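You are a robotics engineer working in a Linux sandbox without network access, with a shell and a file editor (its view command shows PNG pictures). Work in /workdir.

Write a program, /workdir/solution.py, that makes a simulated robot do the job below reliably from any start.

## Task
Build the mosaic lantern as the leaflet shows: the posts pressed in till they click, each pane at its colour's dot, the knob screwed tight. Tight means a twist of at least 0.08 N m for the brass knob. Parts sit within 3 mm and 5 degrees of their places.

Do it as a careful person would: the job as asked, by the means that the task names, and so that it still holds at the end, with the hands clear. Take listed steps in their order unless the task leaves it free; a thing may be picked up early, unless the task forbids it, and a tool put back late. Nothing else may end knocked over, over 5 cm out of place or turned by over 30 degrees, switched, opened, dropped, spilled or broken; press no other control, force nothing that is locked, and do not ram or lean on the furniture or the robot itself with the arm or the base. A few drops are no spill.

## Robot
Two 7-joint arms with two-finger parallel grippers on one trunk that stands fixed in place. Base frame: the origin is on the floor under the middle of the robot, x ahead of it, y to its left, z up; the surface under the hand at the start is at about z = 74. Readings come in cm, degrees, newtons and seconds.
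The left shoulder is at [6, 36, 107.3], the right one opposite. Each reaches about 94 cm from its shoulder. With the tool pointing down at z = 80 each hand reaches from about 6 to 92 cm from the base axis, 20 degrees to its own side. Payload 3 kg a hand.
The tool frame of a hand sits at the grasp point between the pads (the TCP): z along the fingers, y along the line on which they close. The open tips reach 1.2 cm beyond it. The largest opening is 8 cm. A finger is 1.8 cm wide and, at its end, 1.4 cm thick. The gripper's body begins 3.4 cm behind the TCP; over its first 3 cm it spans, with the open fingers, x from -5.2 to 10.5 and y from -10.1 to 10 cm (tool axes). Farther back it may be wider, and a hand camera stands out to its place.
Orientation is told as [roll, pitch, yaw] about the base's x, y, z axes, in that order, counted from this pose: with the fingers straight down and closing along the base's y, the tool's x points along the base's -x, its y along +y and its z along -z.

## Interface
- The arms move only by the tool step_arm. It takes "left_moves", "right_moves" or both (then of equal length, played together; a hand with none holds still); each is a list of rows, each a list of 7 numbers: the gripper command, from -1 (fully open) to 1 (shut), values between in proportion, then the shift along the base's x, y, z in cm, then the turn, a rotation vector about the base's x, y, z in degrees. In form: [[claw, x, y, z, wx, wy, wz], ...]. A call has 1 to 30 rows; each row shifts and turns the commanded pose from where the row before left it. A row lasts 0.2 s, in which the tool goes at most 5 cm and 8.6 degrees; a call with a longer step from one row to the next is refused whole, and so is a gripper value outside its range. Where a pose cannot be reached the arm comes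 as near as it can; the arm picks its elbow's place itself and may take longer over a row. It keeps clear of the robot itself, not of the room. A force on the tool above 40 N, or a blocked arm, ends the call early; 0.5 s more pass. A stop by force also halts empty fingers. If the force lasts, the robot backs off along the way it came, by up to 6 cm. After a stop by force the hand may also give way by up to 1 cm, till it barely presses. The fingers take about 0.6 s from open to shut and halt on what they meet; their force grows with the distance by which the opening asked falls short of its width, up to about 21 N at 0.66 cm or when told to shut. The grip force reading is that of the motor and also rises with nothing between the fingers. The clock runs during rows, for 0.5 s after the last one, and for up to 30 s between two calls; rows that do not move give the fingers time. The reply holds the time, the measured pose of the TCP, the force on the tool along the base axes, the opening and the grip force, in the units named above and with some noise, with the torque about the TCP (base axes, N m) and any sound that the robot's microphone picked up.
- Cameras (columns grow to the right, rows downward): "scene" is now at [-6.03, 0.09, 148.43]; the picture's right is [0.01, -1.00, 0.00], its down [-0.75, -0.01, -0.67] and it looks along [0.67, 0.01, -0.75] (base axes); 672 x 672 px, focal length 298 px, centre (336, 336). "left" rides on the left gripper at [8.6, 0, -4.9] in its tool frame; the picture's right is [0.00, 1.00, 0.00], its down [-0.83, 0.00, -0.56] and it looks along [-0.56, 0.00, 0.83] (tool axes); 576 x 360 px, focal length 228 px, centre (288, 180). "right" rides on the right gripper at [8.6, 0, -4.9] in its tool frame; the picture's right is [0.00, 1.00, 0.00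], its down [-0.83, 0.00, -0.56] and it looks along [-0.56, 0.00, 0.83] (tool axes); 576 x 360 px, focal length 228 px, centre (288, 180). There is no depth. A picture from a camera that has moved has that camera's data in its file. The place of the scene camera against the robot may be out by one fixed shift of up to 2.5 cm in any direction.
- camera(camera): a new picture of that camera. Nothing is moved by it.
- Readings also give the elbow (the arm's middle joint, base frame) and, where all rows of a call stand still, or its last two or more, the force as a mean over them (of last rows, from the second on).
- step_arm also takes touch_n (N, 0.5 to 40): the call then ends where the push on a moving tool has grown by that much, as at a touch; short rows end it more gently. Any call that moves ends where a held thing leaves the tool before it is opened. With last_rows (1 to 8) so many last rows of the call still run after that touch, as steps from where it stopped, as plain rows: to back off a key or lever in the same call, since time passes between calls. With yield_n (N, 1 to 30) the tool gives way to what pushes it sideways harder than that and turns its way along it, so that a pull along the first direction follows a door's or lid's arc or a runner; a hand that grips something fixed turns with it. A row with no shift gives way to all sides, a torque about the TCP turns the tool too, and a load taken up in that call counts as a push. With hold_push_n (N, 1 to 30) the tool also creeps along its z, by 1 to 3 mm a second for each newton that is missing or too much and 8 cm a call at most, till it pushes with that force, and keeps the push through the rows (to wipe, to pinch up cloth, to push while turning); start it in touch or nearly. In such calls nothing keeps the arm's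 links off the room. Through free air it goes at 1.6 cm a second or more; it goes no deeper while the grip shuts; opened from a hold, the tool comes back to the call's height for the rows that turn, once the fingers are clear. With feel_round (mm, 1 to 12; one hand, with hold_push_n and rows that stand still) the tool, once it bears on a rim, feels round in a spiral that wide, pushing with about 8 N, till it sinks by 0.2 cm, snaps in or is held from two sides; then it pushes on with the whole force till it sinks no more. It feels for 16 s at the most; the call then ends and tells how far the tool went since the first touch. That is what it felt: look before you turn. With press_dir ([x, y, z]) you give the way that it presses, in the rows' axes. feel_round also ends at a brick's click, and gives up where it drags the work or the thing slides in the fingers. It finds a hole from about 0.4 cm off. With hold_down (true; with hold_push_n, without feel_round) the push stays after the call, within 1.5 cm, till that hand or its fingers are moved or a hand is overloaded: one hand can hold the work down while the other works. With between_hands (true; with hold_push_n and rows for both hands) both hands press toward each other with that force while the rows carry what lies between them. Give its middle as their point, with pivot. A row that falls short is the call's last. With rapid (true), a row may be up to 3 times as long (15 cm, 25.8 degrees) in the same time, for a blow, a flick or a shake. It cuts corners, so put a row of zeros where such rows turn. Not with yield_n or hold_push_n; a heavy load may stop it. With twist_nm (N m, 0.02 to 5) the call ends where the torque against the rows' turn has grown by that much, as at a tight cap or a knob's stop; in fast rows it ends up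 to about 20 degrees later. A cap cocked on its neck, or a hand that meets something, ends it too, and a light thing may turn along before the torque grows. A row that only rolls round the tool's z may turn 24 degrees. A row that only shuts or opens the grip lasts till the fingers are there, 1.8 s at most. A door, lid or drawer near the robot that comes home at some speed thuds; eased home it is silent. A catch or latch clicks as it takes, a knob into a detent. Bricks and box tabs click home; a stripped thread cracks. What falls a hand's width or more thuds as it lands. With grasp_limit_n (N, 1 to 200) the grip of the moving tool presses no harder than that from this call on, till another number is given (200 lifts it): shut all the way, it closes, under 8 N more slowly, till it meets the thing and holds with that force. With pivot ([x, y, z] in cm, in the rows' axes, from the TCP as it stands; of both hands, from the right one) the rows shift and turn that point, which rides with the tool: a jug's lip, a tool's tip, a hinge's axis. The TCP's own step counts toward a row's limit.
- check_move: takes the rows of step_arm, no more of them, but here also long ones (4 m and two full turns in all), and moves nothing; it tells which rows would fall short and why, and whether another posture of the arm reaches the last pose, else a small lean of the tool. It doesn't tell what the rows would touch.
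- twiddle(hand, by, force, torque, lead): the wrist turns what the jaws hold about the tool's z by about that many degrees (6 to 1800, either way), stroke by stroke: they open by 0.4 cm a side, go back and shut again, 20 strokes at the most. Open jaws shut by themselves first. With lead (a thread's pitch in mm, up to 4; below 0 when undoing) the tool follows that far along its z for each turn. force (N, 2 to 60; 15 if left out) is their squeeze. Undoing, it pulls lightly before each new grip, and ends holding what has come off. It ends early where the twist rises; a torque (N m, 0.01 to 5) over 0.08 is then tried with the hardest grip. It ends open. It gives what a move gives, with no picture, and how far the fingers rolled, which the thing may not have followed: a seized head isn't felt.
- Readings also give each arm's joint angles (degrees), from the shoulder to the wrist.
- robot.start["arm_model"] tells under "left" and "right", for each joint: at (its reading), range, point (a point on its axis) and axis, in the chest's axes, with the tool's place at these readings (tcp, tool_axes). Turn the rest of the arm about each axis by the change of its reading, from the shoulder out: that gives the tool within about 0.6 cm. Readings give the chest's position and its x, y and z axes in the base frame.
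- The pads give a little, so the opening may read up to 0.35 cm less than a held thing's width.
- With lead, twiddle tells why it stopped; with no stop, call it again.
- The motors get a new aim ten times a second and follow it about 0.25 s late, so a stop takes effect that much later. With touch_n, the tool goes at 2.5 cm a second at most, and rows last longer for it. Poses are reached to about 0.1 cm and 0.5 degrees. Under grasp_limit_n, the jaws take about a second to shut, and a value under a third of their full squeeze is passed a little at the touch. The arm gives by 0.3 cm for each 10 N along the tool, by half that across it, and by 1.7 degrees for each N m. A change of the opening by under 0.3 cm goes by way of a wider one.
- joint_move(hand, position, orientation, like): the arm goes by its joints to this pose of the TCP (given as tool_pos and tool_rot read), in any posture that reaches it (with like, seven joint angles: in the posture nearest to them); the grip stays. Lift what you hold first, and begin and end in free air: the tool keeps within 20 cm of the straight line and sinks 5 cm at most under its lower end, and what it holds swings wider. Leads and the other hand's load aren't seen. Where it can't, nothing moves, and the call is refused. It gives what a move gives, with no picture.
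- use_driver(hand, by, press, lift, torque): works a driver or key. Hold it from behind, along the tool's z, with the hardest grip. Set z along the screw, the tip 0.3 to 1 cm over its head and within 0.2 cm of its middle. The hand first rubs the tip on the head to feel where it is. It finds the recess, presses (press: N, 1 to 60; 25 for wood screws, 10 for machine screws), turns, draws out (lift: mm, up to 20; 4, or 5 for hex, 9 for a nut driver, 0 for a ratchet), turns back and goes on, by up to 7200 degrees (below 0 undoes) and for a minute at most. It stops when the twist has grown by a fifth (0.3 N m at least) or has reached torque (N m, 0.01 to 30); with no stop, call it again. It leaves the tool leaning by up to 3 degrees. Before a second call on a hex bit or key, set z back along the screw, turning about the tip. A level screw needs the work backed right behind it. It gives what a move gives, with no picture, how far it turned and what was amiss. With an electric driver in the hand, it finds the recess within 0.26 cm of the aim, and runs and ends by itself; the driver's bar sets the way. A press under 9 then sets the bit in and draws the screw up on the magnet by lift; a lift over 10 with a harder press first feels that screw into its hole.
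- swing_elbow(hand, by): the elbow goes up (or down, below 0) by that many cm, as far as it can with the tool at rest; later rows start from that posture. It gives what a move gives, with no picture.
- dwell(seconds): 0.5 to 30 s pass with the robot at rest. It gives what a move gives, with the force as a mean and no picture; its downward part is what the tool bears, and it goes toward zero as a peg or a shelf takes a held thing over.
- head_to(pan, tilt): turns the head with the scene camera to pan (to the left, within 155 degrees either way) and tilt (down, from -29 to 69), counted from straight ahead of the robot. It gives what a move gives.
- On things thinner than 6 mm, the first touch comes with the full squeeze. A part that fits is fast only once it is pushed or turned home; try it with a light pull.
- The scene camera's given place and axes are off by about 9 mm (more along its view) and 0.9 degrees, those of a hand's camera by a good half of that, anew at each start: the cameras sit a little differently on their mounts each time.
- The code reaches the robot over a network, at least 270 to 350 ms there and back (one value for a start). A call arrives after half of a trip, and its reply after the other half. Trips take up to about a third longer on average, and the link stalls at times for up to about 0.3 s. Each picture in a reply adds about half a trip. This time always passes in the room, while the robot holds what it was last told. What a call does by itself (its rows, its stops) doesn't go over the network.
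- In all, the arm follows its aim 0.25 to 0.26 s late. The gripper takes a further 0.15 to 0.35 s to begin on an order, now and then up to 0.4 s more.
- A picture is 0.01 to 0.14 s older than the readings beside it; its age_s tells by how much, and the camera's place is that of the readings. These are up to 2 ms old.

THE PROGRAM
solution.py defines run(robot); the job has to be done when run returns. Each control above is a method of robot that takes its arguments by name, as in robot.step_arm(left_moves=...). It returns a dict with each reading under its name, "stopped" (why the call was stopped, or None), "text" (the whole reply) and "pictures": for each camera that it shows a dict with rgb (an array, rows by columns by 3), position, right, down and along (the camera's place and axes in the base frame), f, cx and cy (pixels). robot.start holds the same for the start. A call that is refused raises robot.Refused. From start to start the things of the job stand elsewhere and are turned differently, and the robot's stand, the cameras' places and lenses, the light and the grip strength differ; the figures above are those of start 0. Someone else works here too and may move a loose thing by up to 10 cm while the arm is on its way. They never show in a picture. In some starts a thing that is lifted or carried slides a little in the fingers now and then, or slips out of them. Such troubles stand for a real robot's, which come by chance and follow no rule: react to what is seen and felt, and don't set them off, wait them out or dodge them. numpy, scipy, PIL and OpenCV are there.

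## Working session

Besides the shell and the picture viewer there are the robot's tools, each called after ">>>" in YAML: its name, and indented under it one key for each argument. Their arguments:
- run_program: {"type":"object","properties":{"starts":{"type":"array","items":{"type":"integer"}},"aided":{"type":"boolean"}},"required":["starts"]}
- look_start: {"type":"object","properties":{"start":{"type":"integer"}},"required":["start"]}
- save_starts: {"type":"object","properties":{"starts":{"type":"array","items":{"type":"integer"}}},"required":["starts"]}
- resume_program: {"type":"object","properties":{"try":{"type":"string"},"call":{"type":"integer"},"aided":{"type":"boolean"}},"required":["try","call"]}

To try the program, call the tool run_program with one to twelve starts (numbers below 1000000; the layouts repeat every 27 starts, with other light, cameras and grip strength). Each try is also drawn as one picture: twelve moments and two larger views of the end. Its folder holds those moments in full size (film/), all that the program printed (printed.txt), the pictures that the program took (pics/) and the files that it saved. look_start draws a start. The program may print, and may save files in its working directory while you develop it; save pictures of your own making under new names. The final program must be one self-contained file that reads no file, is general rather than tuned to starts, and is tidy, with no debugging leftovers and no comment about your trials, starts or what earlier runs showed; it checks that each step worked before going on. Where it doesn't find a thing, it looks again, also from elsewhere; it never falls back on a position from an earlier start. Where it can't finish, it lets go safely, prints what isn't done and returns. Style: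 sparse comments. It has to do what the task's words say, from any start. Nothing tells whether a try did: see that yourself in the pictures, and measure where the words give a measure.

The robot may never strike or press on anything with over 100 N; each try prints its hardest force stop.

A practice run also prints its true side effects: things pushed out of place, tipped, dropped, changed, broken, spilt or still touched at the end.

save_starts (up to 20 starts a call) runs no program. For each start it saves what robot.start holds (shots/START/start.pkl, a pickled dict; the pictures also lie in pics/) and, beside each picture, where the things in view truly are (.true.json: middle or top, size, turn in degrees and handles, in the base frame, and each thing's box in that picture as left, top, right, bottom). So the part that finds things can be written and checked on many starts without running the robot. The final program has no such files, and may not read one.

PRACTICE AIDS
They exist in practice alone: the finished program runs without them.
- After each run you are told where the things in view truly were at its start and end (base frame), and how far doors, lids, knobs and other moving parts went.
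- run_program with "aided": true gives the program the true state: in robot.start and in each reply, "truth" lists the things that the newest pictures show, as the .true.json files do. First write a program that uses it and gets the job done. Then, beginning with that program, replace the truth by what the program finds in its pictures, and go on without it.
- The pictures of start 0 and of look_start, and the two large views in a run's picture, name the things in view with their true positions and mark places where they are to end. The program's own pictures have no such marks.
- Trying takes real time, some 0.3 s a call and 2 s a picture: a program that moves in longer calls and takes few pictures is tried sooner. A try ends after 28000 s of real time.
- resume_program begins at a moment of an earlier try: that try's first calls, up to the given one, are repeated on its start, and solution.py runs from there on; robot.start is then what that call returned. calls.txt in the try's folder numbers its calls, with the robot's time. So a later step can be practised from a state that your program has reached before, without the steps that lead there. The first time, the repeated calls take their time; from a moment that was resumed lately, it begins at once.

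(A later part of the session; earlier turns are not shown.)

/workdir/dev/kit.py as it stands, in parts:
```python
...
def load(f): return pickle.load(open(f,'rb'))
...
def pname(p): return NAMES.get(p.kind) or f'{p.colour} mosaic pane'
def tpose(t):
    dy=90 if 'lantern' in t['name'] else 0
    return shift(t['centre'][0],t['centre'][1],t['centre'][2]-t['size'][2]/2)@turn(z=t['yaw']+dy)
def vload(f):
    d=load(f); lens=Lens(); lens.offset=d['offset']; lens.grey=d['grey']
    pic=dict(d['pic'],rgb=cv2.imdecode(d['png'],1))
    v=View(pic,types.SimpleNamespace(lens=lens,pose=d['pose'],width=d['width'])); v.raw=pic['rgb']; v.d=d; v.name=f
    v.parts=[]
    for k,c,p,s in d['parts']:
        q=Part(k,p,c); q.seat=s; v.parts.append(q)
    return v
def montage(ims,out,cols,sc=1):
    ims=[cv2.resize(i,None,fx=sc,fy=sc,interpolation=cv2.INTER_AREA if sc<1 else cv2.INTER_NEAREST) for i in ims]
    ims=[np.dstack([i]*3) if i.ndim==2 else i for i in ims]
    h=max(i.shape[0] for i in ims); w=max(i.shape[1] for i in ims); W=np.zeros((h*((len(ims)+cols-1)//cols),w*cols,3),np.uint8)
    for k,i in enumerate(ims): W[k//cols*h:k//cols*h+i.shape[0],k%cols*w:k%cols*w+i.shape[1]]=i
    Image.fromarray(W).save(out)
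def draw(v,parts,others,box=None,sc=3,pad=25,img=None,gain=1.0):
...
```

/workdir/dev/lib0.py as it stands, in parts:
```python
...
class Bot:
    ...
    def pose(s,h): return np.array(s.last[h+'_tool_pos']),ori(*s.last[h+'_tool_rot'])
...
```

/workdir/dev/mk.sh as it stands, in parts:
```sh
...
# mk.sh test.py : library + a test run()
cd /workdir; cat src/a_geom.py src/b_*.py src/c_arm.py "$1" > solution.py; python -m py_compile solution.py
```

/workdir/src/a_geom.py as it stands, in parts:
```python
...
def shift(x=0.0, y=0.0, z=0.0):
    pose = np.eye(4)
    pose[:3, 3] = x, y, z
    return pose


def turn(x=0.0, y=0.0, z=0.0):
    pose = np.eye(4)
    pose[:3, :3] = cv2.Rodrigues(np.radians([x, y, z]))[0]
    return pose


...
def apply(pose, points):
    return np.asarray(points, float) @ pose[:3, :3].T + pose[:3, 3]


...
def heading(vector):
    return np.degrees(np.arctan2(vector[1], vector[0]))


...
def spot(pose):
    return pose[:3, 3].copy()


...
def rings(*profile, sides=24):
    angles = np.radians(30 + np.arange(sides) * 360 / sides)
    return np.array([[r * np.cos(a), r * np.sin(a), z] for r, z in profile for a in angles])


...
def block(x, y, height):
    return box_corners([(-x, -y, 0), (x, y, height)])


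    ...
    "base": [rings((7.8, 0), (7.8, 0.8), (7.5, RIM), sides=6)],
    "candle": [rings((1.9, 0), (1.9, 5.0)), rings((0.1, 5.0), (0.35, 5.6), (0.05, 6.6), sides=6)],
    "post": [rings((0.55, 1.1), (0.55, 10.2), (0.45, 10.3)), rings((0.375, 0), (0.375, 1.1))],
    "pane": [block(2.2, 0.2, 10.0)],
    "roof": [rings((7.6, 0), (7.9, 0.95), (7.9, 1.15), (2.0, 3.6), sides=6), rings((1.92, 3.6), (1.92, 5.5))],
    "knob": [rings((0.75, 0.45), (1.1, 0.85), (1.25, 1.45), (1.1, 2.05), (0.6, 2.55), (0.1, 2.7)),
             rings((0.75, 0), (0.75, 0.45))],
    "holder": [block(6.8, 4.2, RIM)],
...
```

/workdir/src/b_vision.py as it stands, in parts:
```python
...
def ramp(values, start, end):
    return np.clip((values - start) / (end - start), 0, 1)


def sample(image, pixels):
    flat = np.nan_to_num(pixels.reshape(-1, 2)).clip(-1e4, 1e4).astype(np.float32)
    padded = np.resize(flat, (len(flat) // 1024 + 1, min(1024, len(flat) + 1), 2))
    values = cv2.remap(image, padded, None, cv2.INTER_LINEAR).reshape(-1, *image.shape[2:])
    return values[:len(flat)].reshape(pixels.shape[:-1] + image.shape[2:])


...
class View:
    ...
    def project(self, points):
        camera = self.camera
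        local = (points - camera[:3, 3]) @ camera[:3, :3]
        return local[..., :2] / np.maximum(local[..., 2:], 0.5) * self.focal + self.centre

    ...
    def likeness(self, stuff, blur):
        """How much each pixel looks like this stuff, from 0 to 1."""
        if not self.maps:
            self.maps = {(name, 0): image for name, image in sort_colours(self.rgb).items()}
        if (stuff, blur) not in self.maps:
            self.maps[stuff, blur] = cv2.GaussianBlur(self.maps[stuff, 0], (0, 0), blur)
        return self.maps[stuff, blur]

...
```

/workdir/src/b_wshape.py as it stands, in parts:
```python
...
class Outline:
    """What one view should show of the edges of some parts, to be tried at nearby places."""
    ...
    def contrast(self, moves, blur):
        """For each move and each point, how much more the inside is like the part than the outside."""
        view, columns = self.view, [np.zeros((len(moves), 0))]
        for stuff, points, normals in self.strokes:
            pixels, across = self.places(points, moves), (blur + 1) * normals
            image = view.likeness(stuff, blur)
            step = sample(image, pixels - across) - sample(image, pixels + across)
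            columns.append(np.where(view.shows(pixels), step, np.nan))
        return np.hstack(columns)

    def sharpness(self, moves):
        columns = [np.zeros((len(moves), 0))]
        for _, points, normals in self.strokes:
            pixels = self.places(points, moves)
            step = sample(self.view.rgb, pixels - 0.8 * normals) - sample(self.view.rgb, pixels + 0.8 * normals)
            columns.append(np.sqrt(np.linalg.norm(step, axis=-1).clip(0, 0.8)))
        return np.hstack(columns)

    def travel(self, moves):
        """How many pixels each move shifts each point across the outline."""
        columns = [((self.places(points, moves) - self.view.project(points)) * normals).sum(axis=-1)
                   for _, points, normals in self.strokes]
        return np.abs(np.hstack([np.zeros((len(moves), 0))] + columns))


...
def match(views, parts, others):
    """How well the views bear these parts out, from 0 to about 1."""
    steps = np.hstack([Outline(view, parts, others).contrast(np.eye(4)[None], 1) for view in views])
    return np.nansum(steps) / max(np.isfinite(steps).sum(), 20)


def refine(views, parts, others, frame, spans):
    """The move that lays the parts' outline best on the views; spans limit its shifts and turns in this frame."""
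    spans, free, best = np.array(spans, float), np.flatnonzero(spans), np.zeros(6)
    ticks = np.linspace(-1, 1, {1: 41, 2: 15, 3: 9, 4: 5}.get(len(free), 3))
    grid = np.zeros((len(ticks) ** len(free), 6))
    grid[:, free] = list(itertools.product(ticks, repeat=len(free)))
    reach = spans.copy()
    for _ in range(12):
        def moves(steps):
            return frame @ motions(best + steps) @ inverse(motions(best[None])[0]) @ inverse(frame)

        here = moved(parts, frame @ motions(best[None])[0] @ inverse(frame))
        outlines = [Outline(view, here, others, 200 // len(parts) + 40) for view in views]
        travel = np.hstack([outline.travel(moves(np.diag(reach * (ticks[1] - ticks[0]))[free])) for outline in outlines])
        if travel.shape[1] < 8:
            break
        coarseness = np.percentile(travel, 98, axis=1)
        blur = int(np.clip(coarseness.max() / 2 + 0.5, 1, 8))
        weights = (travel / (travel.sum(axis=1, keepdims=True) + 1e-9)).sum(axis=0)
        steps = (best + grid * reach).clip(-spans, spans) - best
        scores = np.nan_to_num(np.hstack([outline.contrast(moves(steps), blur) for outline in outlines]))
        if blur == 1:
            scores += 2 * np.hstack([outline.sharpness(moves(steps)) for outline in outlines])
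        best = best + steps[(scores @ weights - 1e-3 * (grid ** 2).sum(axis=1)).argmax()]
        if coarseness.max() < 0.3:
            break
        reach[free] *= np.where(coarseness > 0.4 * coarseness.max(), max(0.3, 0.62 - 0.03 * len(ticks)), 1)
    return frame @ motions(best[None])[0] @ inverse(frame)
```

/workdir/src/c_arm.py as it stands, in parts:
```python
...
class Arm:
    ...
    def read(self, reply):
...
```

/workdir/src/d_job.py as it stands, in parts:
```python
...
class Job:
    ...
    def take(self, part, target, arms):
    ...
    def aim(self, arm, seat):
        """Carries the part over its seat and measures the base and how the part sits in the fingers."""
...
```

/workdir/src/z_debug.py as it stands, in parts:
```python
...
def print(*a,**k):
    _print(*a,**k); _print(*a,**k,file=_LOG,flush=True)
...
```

View /tmp/a.png

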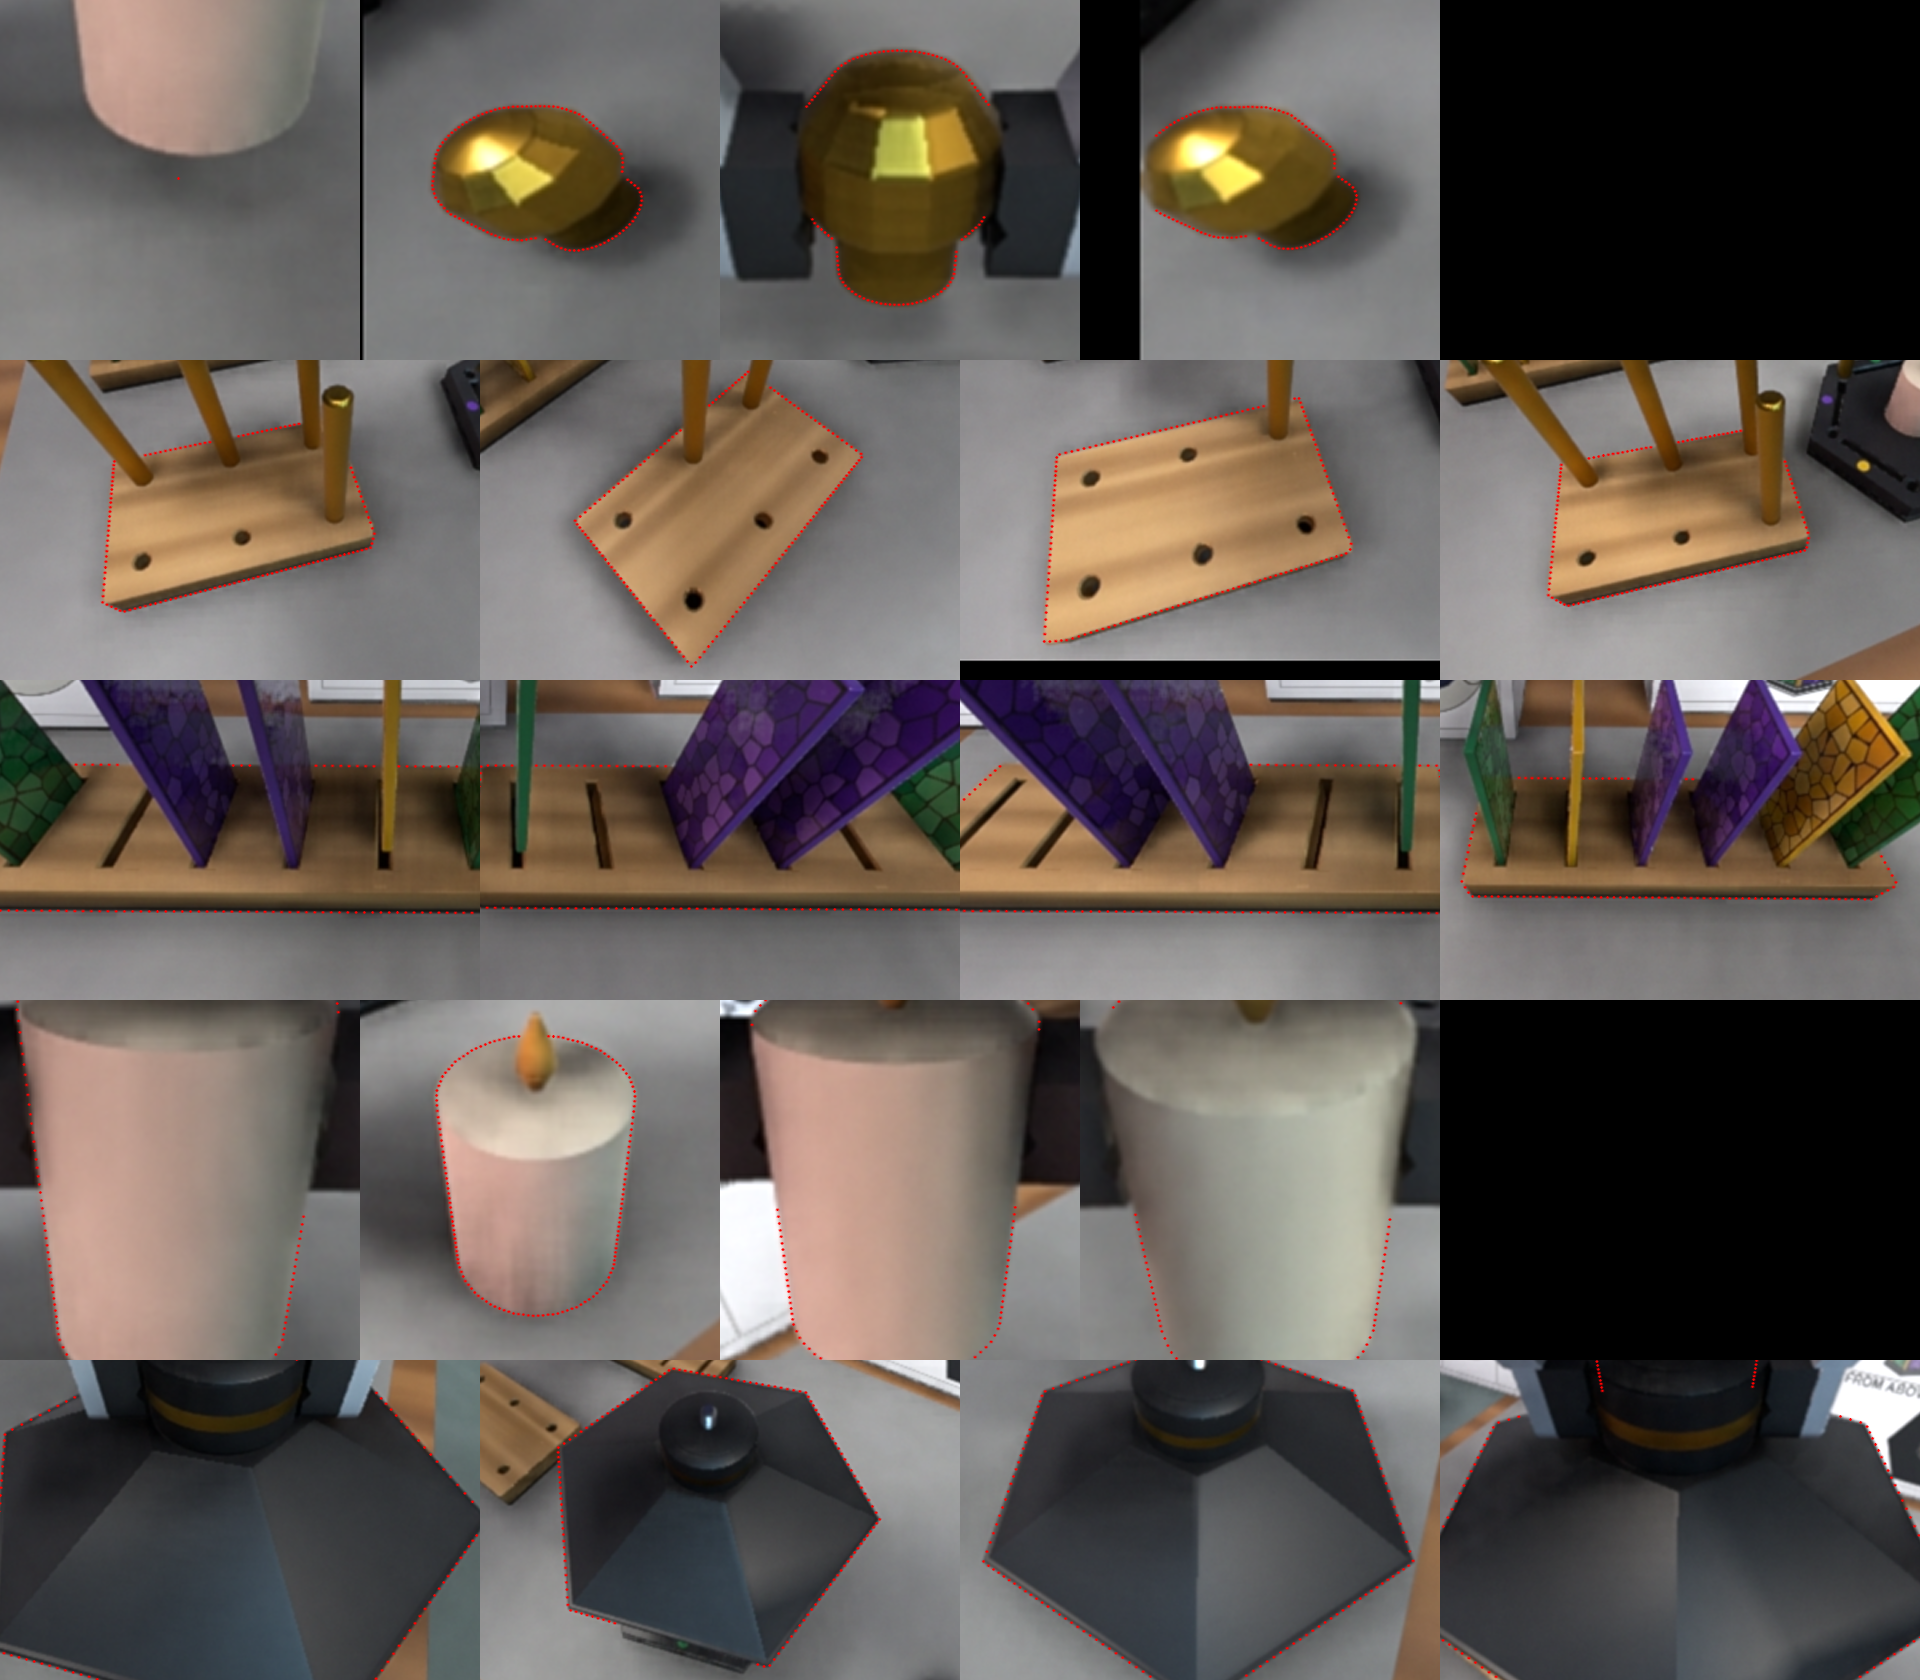

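```bash
cd /workdir && python - <<'E'
p='src/a_geom.py'; s=open(p).read()
s=s.replace('''    "knob": [rings((0.75, 0.45), (1.1, 0.85), (1.25, 1.45), (1.1, 2.05), (0.6, 2.55), (0.1, 2.7)),
             rings((0.75, 0), (0.75, 0.45))],''','''    "knob": [rings((0.8, 0.55), (1.22, 1.1), (1.25, 1.9), (0.8, 2.5), (0.05, 2.7)), rings((0.82, 0), (0.8, 0.55))],''')
s=s.replace('rings((1.9, 0), (1.9, 5.0)),','rings((1.8, 0), (1.9, 0.1), (1.9, 4.9), (1.85, 5.0)),')
s=s.replace('rings((7.6, 0), (7.9, 0.95), (7.9, 1.15), (2.0, 3.6), sides=6)','rings((7.4, 0), (7.9, 1.0), (7.9, 1.2), (2.4, 3.6), sides=6)')
open(p,'w').write(s)
E
cat > dev/t_held.py <<'E'
exec(open('/workdir/dev/kit.py').read())
kind=sys.argv[1]; rng=np.random.default_rng(0); R=[]; ims=[]
for run in sorted(glob.glob('runs/018_*')+glob.glob('runs/015_*')):
    for f in sorted(glob.glob(run+'/v*take.pkl')+glob.glob(run+'/v*aim.pkl')):
        d=load(f)
        if d['load'] is None or d['parts'][d['load']][0]!=kind: continue
        v=vload(f); p=v.parts[d['load']]
        t=min((t for t in d['truth'] if t['name']==pname(p)),key=lambda t:np.linalg.norm(t['centre']-p.middle))
        off=t['centre']-apply(p.pose,[0,0,t['size'][2]/2]); T=shift(*off)@p.pose
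        p.pose=shift(z=1.0)@T
        others=[q for q in v.parts if q is not p]
        frame=shift(*spot(v.tool))@turn(z=heading(v.tool[:3,0]))
        t0=time.time()
        p.pose=shift(z=-1.5)@p.pose
        p.pose=refine([v],[p],others,frame,(0,0,2,1.5,0,0))@p.pose
        e=(spot(p.pose)-spot(T))@frame[:3,:3]
        R.append([*e,match([v],[p],others),time.time()-t0,'aim' in f])
        ims.append((abs(e[2]),f,v,p,others))
R=np.array(R)
for a in(0,1):
    r=R[R[:,-1]==a]; print(kind,len(r),'mean',r.mean(0),'sd',r.std(0),'\n max',np.abs(r).max(0),'minmatch',np.sort(r[:,3])[:4], 'n>.25',(abs(r[:,2])>.25).sum())
ims.sort(key=lambda x:-x[0]); print([(round(float(e),2),f[5:-4]) for e,f,*_ in ims[:8]])
def foot(v,p,o):
    im=draw(v,[p],o,(576,360),1); c=v.project(p.position); im=(v.rgb*150).clip(0,255).astype(np.uint8)
    O=Outline(v,[p],o,200); sc=4; x0,y0=(c-[25,45]).astype(int); M=np.float32([[sc,0,(-x0+.5)*sc-.5],[0,sc,(-y0+.5)*sc-.5]]); im=cv2.warpAffine(im,M,(200,360),flags=cv2.INTER_CUBIC)
    for _,q,_ in O.strokes:
        for x in v.project(q)@M[:,:2].T+M[:,2]: cv2.circle(im,tuple((x*16).astype(int)),12,(255,0,0),-1,cv2.LINE_AA,4)
    return im[::-1,::-1]
montage([foot(v,p,o) for _,_,v,p,o in ims[:8]],f'/tmp/{kind}.png',8)
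E
for k in post pane candle; do python dev/t_held.py $k; done; cat > dev/stack.py <<'E'
import sys
from PIL import Image
ims=[Image.open(f'/tmp/{k}.png') for k in sys.argv[1:]]
W=Image.new('RGB',(max(i.width for i in ims),sum(i.height for i in ims))); y=0
for i in ims: W.paste(i,(0,y)); y+=i.height
W.save('/tmp/a.png')
E
python dev/stack.py post pane
```

```text
post 54 mean [-0.     0.001 -0.012  0.623  0.055  0.   ] sd [0.    0.054 0.252 0.077 0.007 0.   ] 
 max [0.    0.125 1.21  0.791 0.067 0.   ] minmatch [0.473 0.496 0.497 0.501] n>.25 8
post 54 mean [-0.     0.02   0.037  0.467  0.054  1.   ] sd [0.    0.068 0.379 0.065 0.007 0.   ] 
 max [0.    0.22  0.989 0.616 0.066 1.   ] minmatch [0.363 0.364 0.379 0.384] n>.25 21
[(1.21, '018_start4/v036_take'), (0.99, '015_start2/v041_aim'), (0.99, '018_start7/v024_aim'), (0.93, '018_start7/v054_aim'), (0.9, '015_start2/v023_aim'), (0.89, '018_start7/v048_aim'), (0.89, '015_start2/v053_aim'), (0.75, '018_start9/v032_aim')]
pane 51 mean [-0.    -0.034 -0.724  0.683  0.051  0.   ] sd [0.    0.058 0.513 0.066 0.008 0.   ] 
 max [0.    0.164 1.643 0.807 0.07  0.   ] minmatch [0.544 0.552 0.557 0.557] n>.25 39
pane 51 mean [-0.    -0.012 -0.167  0.715  0.055  1.   ] sd [0.    0.055 0.492 0.067 0.01  0.   ] 
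 max [0.    0.198 2.44  0.84  0.071 1.   ] minmatch [0.526 0.573 0.574 0.59 ] n>.25 15
[(2.44, '015_start2/v077_aim'), (1.64, '018_start4/v097_take'), (1.63, '018_start5/v072_take'), (1.59, '015_start3/v071_aim'), (1.54, '015_start3/v069_take'), (1.44, '018_start6/v080_take'), (1.41, '018_start9/v090_take'), (1.36, '018_start5/v093_take')]
candle 9 mean [ 0.    -0.013 -0.031  0.705  0.047  0.   ] sd [0.    0.059 0.054 0.054 0.003 0.   ] 
 max [0.    0.103 0.125 0.806 0.055 0.   ] minmatch [0.633 0.661 0.662 0.675] n>.25 0
candle 9 mean [-0.    -0.008 -0.03   0.601  0.046  1.   ] sd [0.    0.049 0.026 0.077 0.003 0.   ] 
 max [0.    0.073 0.071 0.713 0.053 1.   ] minmatch [0.468 0.548 0.556 0.567] n>.25 0
[(0.12, '015_start2/v014_take'), (0.09, '018_start4/v014_take'), (0.07, '015_start2/v016_aim'), (0.07, '015_start1/v014_take'), (0.06, '018_start8/v014_take'), (0.06, '018_start6/v016_aim'), (0.05, '018_start5/v014_take'), (0.04, '018_start5/v016_aim')]
```

View /tmp/a.png

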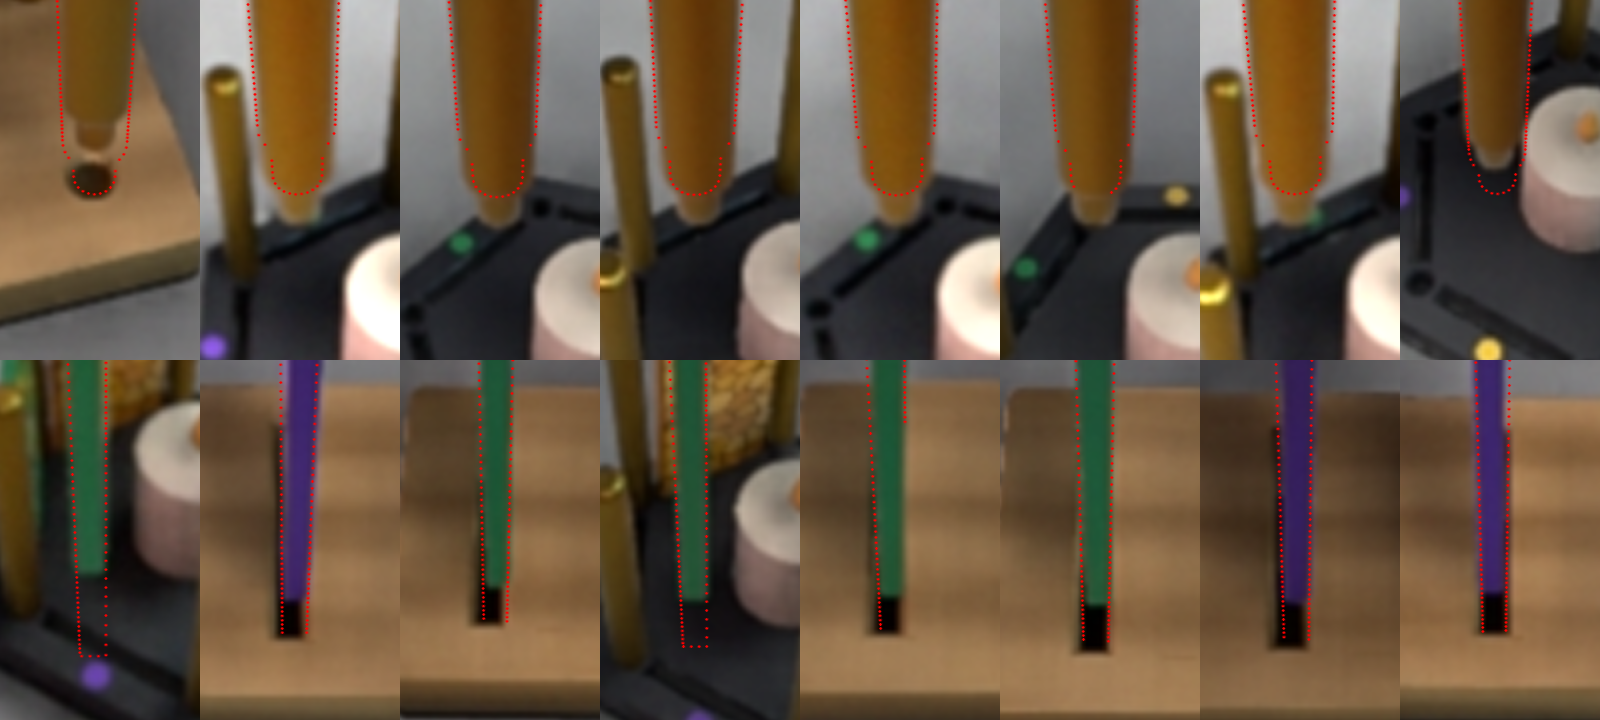

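```bash
cd /workdir && python - <<'E'
p='src/a_geom.py'; s=open(p).read()
s=s.replace('"post": [rings((0.55, 1.1), (0.55, 10.2), (0.45, 10.3)), rings((0.375, 0), (0.375, 1.1))],','"post": [rings((0.47, 1.1), (0.55, 1.2), (0.55, 10.15), (0.42, 10.3)), rings((0.22, 0), (0.3, 0.1), (0.3, 1.1))],')
s=s.replace('"pane": [block(2.2, 0.2, 10.0)],','"pane": [block(2.17, 0.2, 10.0)],')
open(p,'w').write(s)
p='src/b_wshape.py'; s=open(p).read()
s=s.replace("weights = (travel / (travel.sum(axis=1, keepdims=True) + 1e-9)).sum(axis=0)","weights = (travel ** 2 / ((travel ** 2).sum(axis=1, keepdims=True) + 1e-9)).sum(axis=0)")
s=s.replace("scores += 2 * np.hstack([outline.sharpness(moves(steps)) for outline in outlines])","scores = np.sqrt(scores.clip(0)) * np.hstack([outline.sharpness(moves(steps)) for outline in outlines])")
s=s.replace("coarseness = np.percentile(travel, 98, axis=1)","coarseness = travel.max(axis=1)")
open(p,'w').write(s)
E
for k in post pane candle knob roof; do python dev/t_held.py $k; done; for k in post pane; do cp /tmp/$k.png /tmp/h$k.png; done; for k in post pane candle knob roof; do python dev/t_see.py $k; done; python dev/stack.py hpost hpane post
```

```text
post 54 mean [-0.     0.    -0.19   0.654  0.054  0.   ] sd [0.    0.053 0.268 0.062 0.007 0.   ] 
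 max [0.    0.124 1.414 0.769 0.073 0.   ] minmatch [0.482 0.509 0.512 0.564] n>.25 14
post 54 mean [-0.     0.018 -0.146  0.491  0.053  1.   ] sd [0.    0.065 0.165 0.048 0.007 0.   ] 
 max [0.    0.22  0.56  0.59  0.067 1.   ] minmatch [0.393 0.404 0.409 0.42 ] n>.25 15
[(1.41, '015_start1/v027_take'), (1.11, '015_start1/v033_take'), (1.01, '018_start4/v036_take'), (0.56, '018_start9/v032_aim'), (0.47, '018_start6/v038_aim'), (0.47, '018_start4/v024_aim'), (0.39, '018_start4/v044_aim'), (0.39, '018_start4/v050_aim')]
pane 51 mean [ 0.    -0.031 -0.692  0.685  0.047  0.   ] sd [0.    0.056 0.489 0.071 0.007 0.   ] 
 max [0.    0.164 1.671 0.81  0.064 0.   ] minmatch [0.537 0.541 0.548 0.564] n>.25 38
pane 51 mean [-0.    -0.015 -0.171  0.72   0.049  1.   ] sd [0.    0.052 0.3   0.07  0.009 0.   ] 
 max [0.    0.188 1.071 0.84  0.066 1.   ] minmatch [0.522 0.526 0.568 0.592] n>.25 14
[(1.67, '018_start4/v074_take'), (1.64, '018_start4/v097_take'), (1.53, '015_start3/v069_take'), (1.43, '018_start6/v080_take'), (1.42, '018_start9/v062_take'), (1.36, '018_start9/v097_take'), (1.35, '018_start5/v093_take'), (1.17, '018_start5/v079_take')]
candle 9 mean [ 0.    -0.018 -0.028  0.702  0.048  0.   ] sd [0.    0.059 0.05  0.055 0.004 0.   ] 
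 max [0.    0.103 0.122 0.806 0.054 0.   ] minmatch [0.639 0.64  0.665 0.667] n>.25 0
candle 9 mean [-0.    -0.014 -0.042  0.598  0.051  1.   ] sd [0.    0.053 0.026 0.077 0.006 0.   ] 
 max [0.    0.095 0.081 0.711 0.064 1.   ] minmatch [0.469 0.532 0.554 0.563] n>.25 0
[(0.12, '015_start2/v014_take'), (0.08, '015_start2/v016_aim'), (0.07, '015_start1/v014_take'), (0.06, '018_start5/v014_take'), (0.06, '018_start9/v018_aim'), (0.06, '018_start6/v016_aim'), (0.05, '018_start4/v014_take'), (0.05, '018_start8/v014_take')]
knob 7 mean [ 0.     0.009 -0.039  0.542  0.049  0.   ] sd [0.    0.035 0.055 0.035 0.004 0.   ] 
 max [0.    0.053 0.111 0.591 0.055 0.   ] minmatch [0.5   0.511 0.513 0.527] n>.25 0
knob 6 mean [-0.    -0.011 -0.063  0.52   0.047  1.   ] sd [0.    0.04  0.032 0.052 0.001 0.   ] 
 max [0.    0.054 0.128 0.605 0.049 1.   ] minmatch [0.459 0.468 0.488 0.542] n>.25 0
[(0.13, '018_start8/v117_aim'), (0.11, '018_start8/v115_take'), (0.09, '018_start4/v112_take'), (0.08, '018_start9/v113_take'), (0.07, '018_start4/v114_aim'), (0.06, '018_start5/v110_aim'), (0.05, '018_start7/v110_take'), (0.05, '018_start6/v120_take')]
roof 6 mean [ 0.    -0.003 -0.05   0.665  0.073  0.   ] sd [0.    0.022 0.031 0.07  0.001 0.   ] 
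 max [0.    0.033 0.085 0.774 0.075 0.   ] minmatch [0.56  0.608 0.648 0.692] n>.25 0
roof 6 mean [ 0.    -0.    -0.052  0.635  0.069  1.   ] sd [0.    0.022 0.031 0.039 0.002 0.   ] 
 max [0.    0.034 0.095 0.683 0.074 1.   ] minmatch [0.569 0.609 0.629 0.645] n>.25 0
[(0.1, '018_start6/v114_aim'), (0.08, '018_start4/v104_take'), (0.08, '018_start5/v102_aim'), (0.08, '018_start8/v107_take'), (0.06, '018_start6/v112_take'), (0.06, '018_start9/v107_aim'), (0.05, '018_start7/v102_take'), (0.05, '018_start8/v109_aim')]
post 54 mean [ 0.008 -0.003  0.     0.     0.702  0.039] sd [0.05  0.037 0.    0.    0.045 0.005] 
 max [0.168 0.081 0.    0.    0.793 0.067] minmatch [0.6   0.603 0.612 0.622]
[(np.float64(0.17), '018_start8/v021'), (np.float64(0.1), '018_start4/v041'), (np.float64(0.1), '018_start4/v027'), (np.float64(0.1), '018_start4/v021')]
pane 51 mean [ 0.074  0.003  0.    -0.017  0.742  0.1  ] sd [0.075 0.042 0.    0.322 0.098 0.017] 
 max [0.257 0.096 0.    0.763 0.908 0.139] minmatch [0.547 0.577 0.584 0.586]
[(np.float64(0.26), '018_start4/v080'), (np.float64(0.23), '015_start2/v074'), (np.float64(0.22), '018_start8/v084'), (np.float64(0.2), '015_start2/v068')]
candle 9 mean [0.013 0.    0.    0.    0.72  0.036] sd [0.041 0.025 0.    0.    0.023 0.002] 
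 max [0.11  0.047 0.    0.    0.763 0.041] minmatch [0.687 0.693 0.7   0.716]
[(np.float64(0.11), '015_start2/v013'), (np.float64(0.05), '018_start8/v013'), (np.float64(0.04), '018_start6/v013'), (np.float64(0.04), '018_start4/v013')]
knob 7 mean [-0.028 -0.023  0.     0.     0.501  0.033] sd [0.064 0.025 0.    0.    0.082 0.002] 
 max [0.118 0.065 0.    0.    0.621 0.036] minmatch [0.374 0.439 0.462 0.466]
[(np.float64(0.12), '018_start9/v112'), (np.float64(0.12), '018_start7/v109'), (np.float64(0.08), '018_start5/v107'), (np.float64(0.05), '018_start8/v114')]
roof 6 mean [-0.012 -0.004  0.368  0.     0.786  0.146] sd [0.021 0.047 0.3   0.    0.024 0.003] 
 max [0.038 0.089 0.873 0.    0.828 0.149] minmatch [0.757 0.769 0.771 0.788]
[(np.float64(0.09), '018_start4/v103'), (np.float64(0.06), '018_start9/v104'), (np.float64(0.06), '018_start6/v111'), (np.float64(0.03), '018_start5/v099')]
```

View /tmp/a.png

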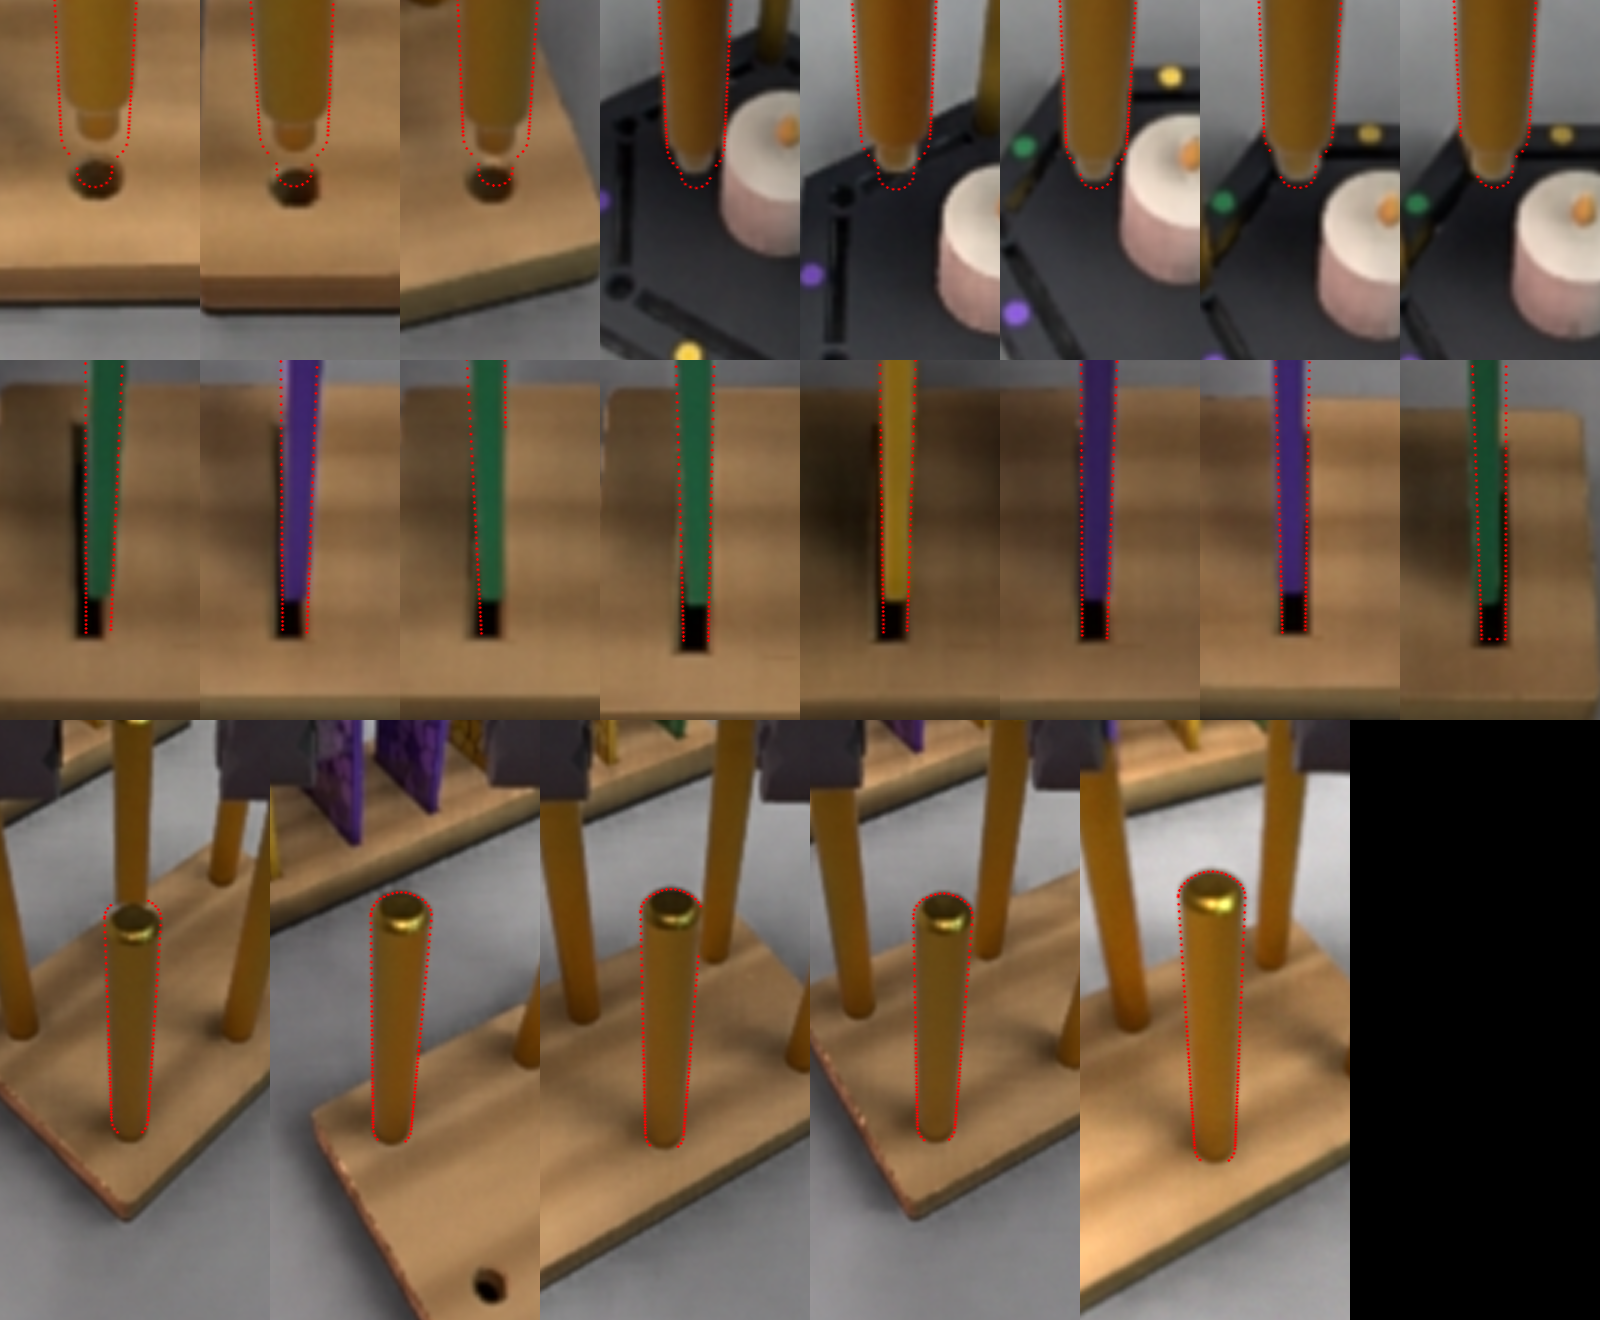

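```bash
cd /workdir && python - <<'E'
p='src/b_wshape.py'; s=open(p).read()
s=s.replace("np.sqrt(np.linalg.norm(step, axis=-1).clip(0, 0.8))","np.linalg.norm(step, axis=-1).clip(0, P['clip']) ** P['pow']")
s=s.replace("pixels - 0.8 * normals) - sample(self.view.rgb, pixels + 0.8 * normals)","pixels - P['d'] * normals) - sample(self.view.rgb, pixels + P['d'] * normals)")
s=s.replace("scores = np.sqrt(scores.clip(0)) * np","scores = ramp(scores, 0, P['gate']) * np")
s=s.replace("(blur + 1) * normals","(blur + P['ext']) * normals")
s+="P=dict(clip=.8,pow=1,d=.8,gate=.4,ext=1)\n"
open(p,'w').write(s)
E
cat > dev/t_var.py <<'E'
exec(open('/workdir/dev/kit.py').read())
P0=dict(P); VAR=eval(sys.argv[1]); rng=np.random.default_rng(0); R={}
for run in sorted(glob.glob('runs/018_*')+glob.glob('runs/015_*')):
    F=sorted(glob.glob(run+'/v*take.pkl')+glob.glob(run+'/v*aim.pkl')); D=[load(f) for f in F]
    for f,d,e in zip(F,D,D[1:]+[None]):
        held=d['load'] is not None
        if held: i=d['load']
        elif 'take' in f and e and e['load'] is not None: i=e['load']
        else: continue
        v=vload(f); p=v.parts[i]; kind=p.kind
        if kind not in('post','pane'): continue
        t=min((t for t in d['truth'] if t['name']==pname(p)),key=lambda t:np.linalg.norm(t['centre']-p.middle))
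        others=[q for q in v.parts if q is not p and not(held and q.kind in('holder','rack'))]
        T=shift(*t['centre']-apply(p.pose,[0,0,t['size'][2]/2]))@p.pose if held else tpose(t)
        frame=shift(*spot(v.tool))@turn(z=heading(v.tool[:3,0])); j=shift(*rng.uniform(-.4,.4,2))
        for k,var in enumerate(VAR):
            P.update(P0); P.update(var)
            if held:
                p.pose=shift(z=-1.0)@T; p.pose=refine([v],[p],others,frame,(0,0,2,1.5,0,0))@p.pose; err=(spot(p.pose)-spot(T))[2]
            else:
                p.pose=j@T; p.pose=refine([v],[p],others,p.pose@shift(z=.7),(.8,.8,0,5*(kind=='pane'),0,0))@p.pose; err=(spot(p.pose)-spot(T))@frame[:3,0]
            R.setdefault((k,kind,'aim' if 'aim' in f else 'lift' if held else 'see'),[]).append((err,f))
for k,var in enumerate(VAR):
    print(var)
    for key in sorted(R):
        if key[0]==k:
            x=np.array([e for e,f in R[key]]); m=np.median(x); w=max(R[key],key=lambda e:abs(e[0]))
            print(f'   {key[1]} {key[2]:4s} med {m:+.2f} mad {1.48*np.median(abs(x-m)):.2f} out {(abs(x-m)>.25).sum()} worst {w[0]:+.2f} {w[1][5:-4]}')
E
python dev/t_var.py "[{},dict(ext=2),dict(ext=2,pow=1.5),dict(ext=2,gate=.8),dict(ext=1.5,clip=.4,gate=.6)]"
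```

```text
{}
   pane aim  med -0.04 mad 0.09 out 14 worst -1.12 018_start5/v081_aim
   pane lift med -0.45 mad 0.62 out 40 worst -1.66 018_start4/v097_take
   pane see  med +0.07 mad 0.05 out 1 worst -1.09 018_start4/v080_take
   post aim  med -0.21 mad 0.23 out 16 worst -1.19 018_start7/v036_aim
   post lift med -0.22 mad 0.22 out 17 worst -1.91 015_start1/v027_take
   post see  med -0.00 mad 0.05 out 0 worst -0.10 018_start6/v021_take
{'ext': 2}
   pane aim  med -0.04 mad 0.12 out 15 worst -1.14 018_start5/v081_aim
   pane lift med -0.45 mad 0.62 out 38 worst -1.66 018_start4/v097_take
   pane see  med +0.05 mad 0.05 out 2 worst -1.08 018_start4/v080_take
   post aim  med -0.22 mad 0.23 out 15 worst -1.19 018_start7/v036_aim
   post lift med -0.24 mad 0.29 out 20 worst -1.91 015_start1/v027_take
   post see  med -0.01 mad 0.05 out 0 worst -0.12 018_start4/v053_take
{'ext': 2, 'pow': 1.5}
   pane aim  med -0.03 mad 0.11 out 11 worst -1.11 015_start2/v071_aim
   pane lift med -0.45 mad 0.61 out 37 worst -1.66 018_start4/v097_take
   pane see  med +0.05 mad 0.05 out 2 worst -1.09 018_start4/v080_take
   post aim  med -0.20 mad 0.21 out 15 worst -1.22 018_start7/v024_aim
   post lift med -0.25 mad 0.33 out 22 worst -1.77 015_start2/v021_take
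   post see  med -0.01 mad 0.05 out 0 worst -0.12 018_start4/v053_take
{'ext': 2, 'gate': 0.8}
   pane aim  med -0.04 mad 0.08 out 14 worst -1.12 018_start5/v081_aim
   pane lift med -0.45 mad 0.57 out 36 worst -1.66 018_start4/v097_take
   pane see  med +0.07 mad 0.05 out 1 worst -1.09 018_start4/v080_take
   post aim  med -0.21 mad 0.21 out 15 worst -1.11 018_start7/v024_aim
   post lift med -0.19 mad 0.19 out 15 worst -1.91 015_start1/v027_take
   post see  med -0.00 mad 0.06 out 0 worst -0.08 018_start6/v021_take
{'ext': 1.5, 'clip': 0.4, 'gate': 0.6}
   pane aim  med -0.05 mad 0.10 out 13 worst -1.12 018_start5/v081_aim
   pane lift med -0.45 mad 0.61 out 39 worst -1.67 018_start4/v074_take
   pane see  med +0.07 mad 0.07 out 1 worst -1.09 018_start4/v080_take
   post aim  med -0.22 mad 0.24 out 17 worst -1.14 018_start7/v024_aim
   post lift med -0.16 mad 0.17 out 13 worst -1.76 015_start1/v033_take
   post see  med -0.02 mad 0.05 out 0 worst -0.12 018_start5/v045_take
```

```bash
cd /workdir && cat > dev/t_dbg.py <<'E'
exec(open('/workdir/dev/kit.py').read())
ims=[]
for n in sys.argv[1:]:
    v=vload(f'runs/{n}.pkl'); d=v.d; p=v.parts[d['load']]
    t=min((t for t in d['truth'] if t['name']==pname(p)),key=lambda t:np.linalg.norm(t['centre']-p.middle))
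    T=shift(*t['centre']-apply(p.pose,[0,0,t['size'][2]/2]))@p.pose; p.pose=T
    others=[q for q in v.parts if q is not p and q.kind not in('holder','rack')]
    c=v.project(p.position); sc=5; x0,y0=(c-[20,35]).astype(int); M=np.float32([[sc,0,(-x0+.5)*sc-.5],[0,sc,(-y0+.5)*sc-.5]])
    for src in((v.rgb*150).clip(0,255).astype(np.uint8),np.dstack([(v.likeness(p.stuff,0)*255).astype(np.uint8)]*3)):
        im=cv2.warpAffine(src,M,(200,360),flags=cv2.INTER_CUBIC)
        for _,q,_ in Outline(v,[p],others,240).strokes:
            for x in v.project(q)@M[:,:2].T+M[:,2]: cv2.circle(im,tuple((x*16).astype(int)),12,(255,0,0),-1,cv2.LINE_AA,4)
        ims.append(im[::-1,::-1])
montage(ims,'/tmp/a.png',8)
E
python dev/t_dbg.py 018_start5/v081_aim 018_start4/v097_take 018_start7/v036_aim 015_start1/v027_take 018_start4/v024_aim 018_start9/v032_aim 015_start2/v071_aim 018_start7/v024_aim
```

```text
(no output)
```

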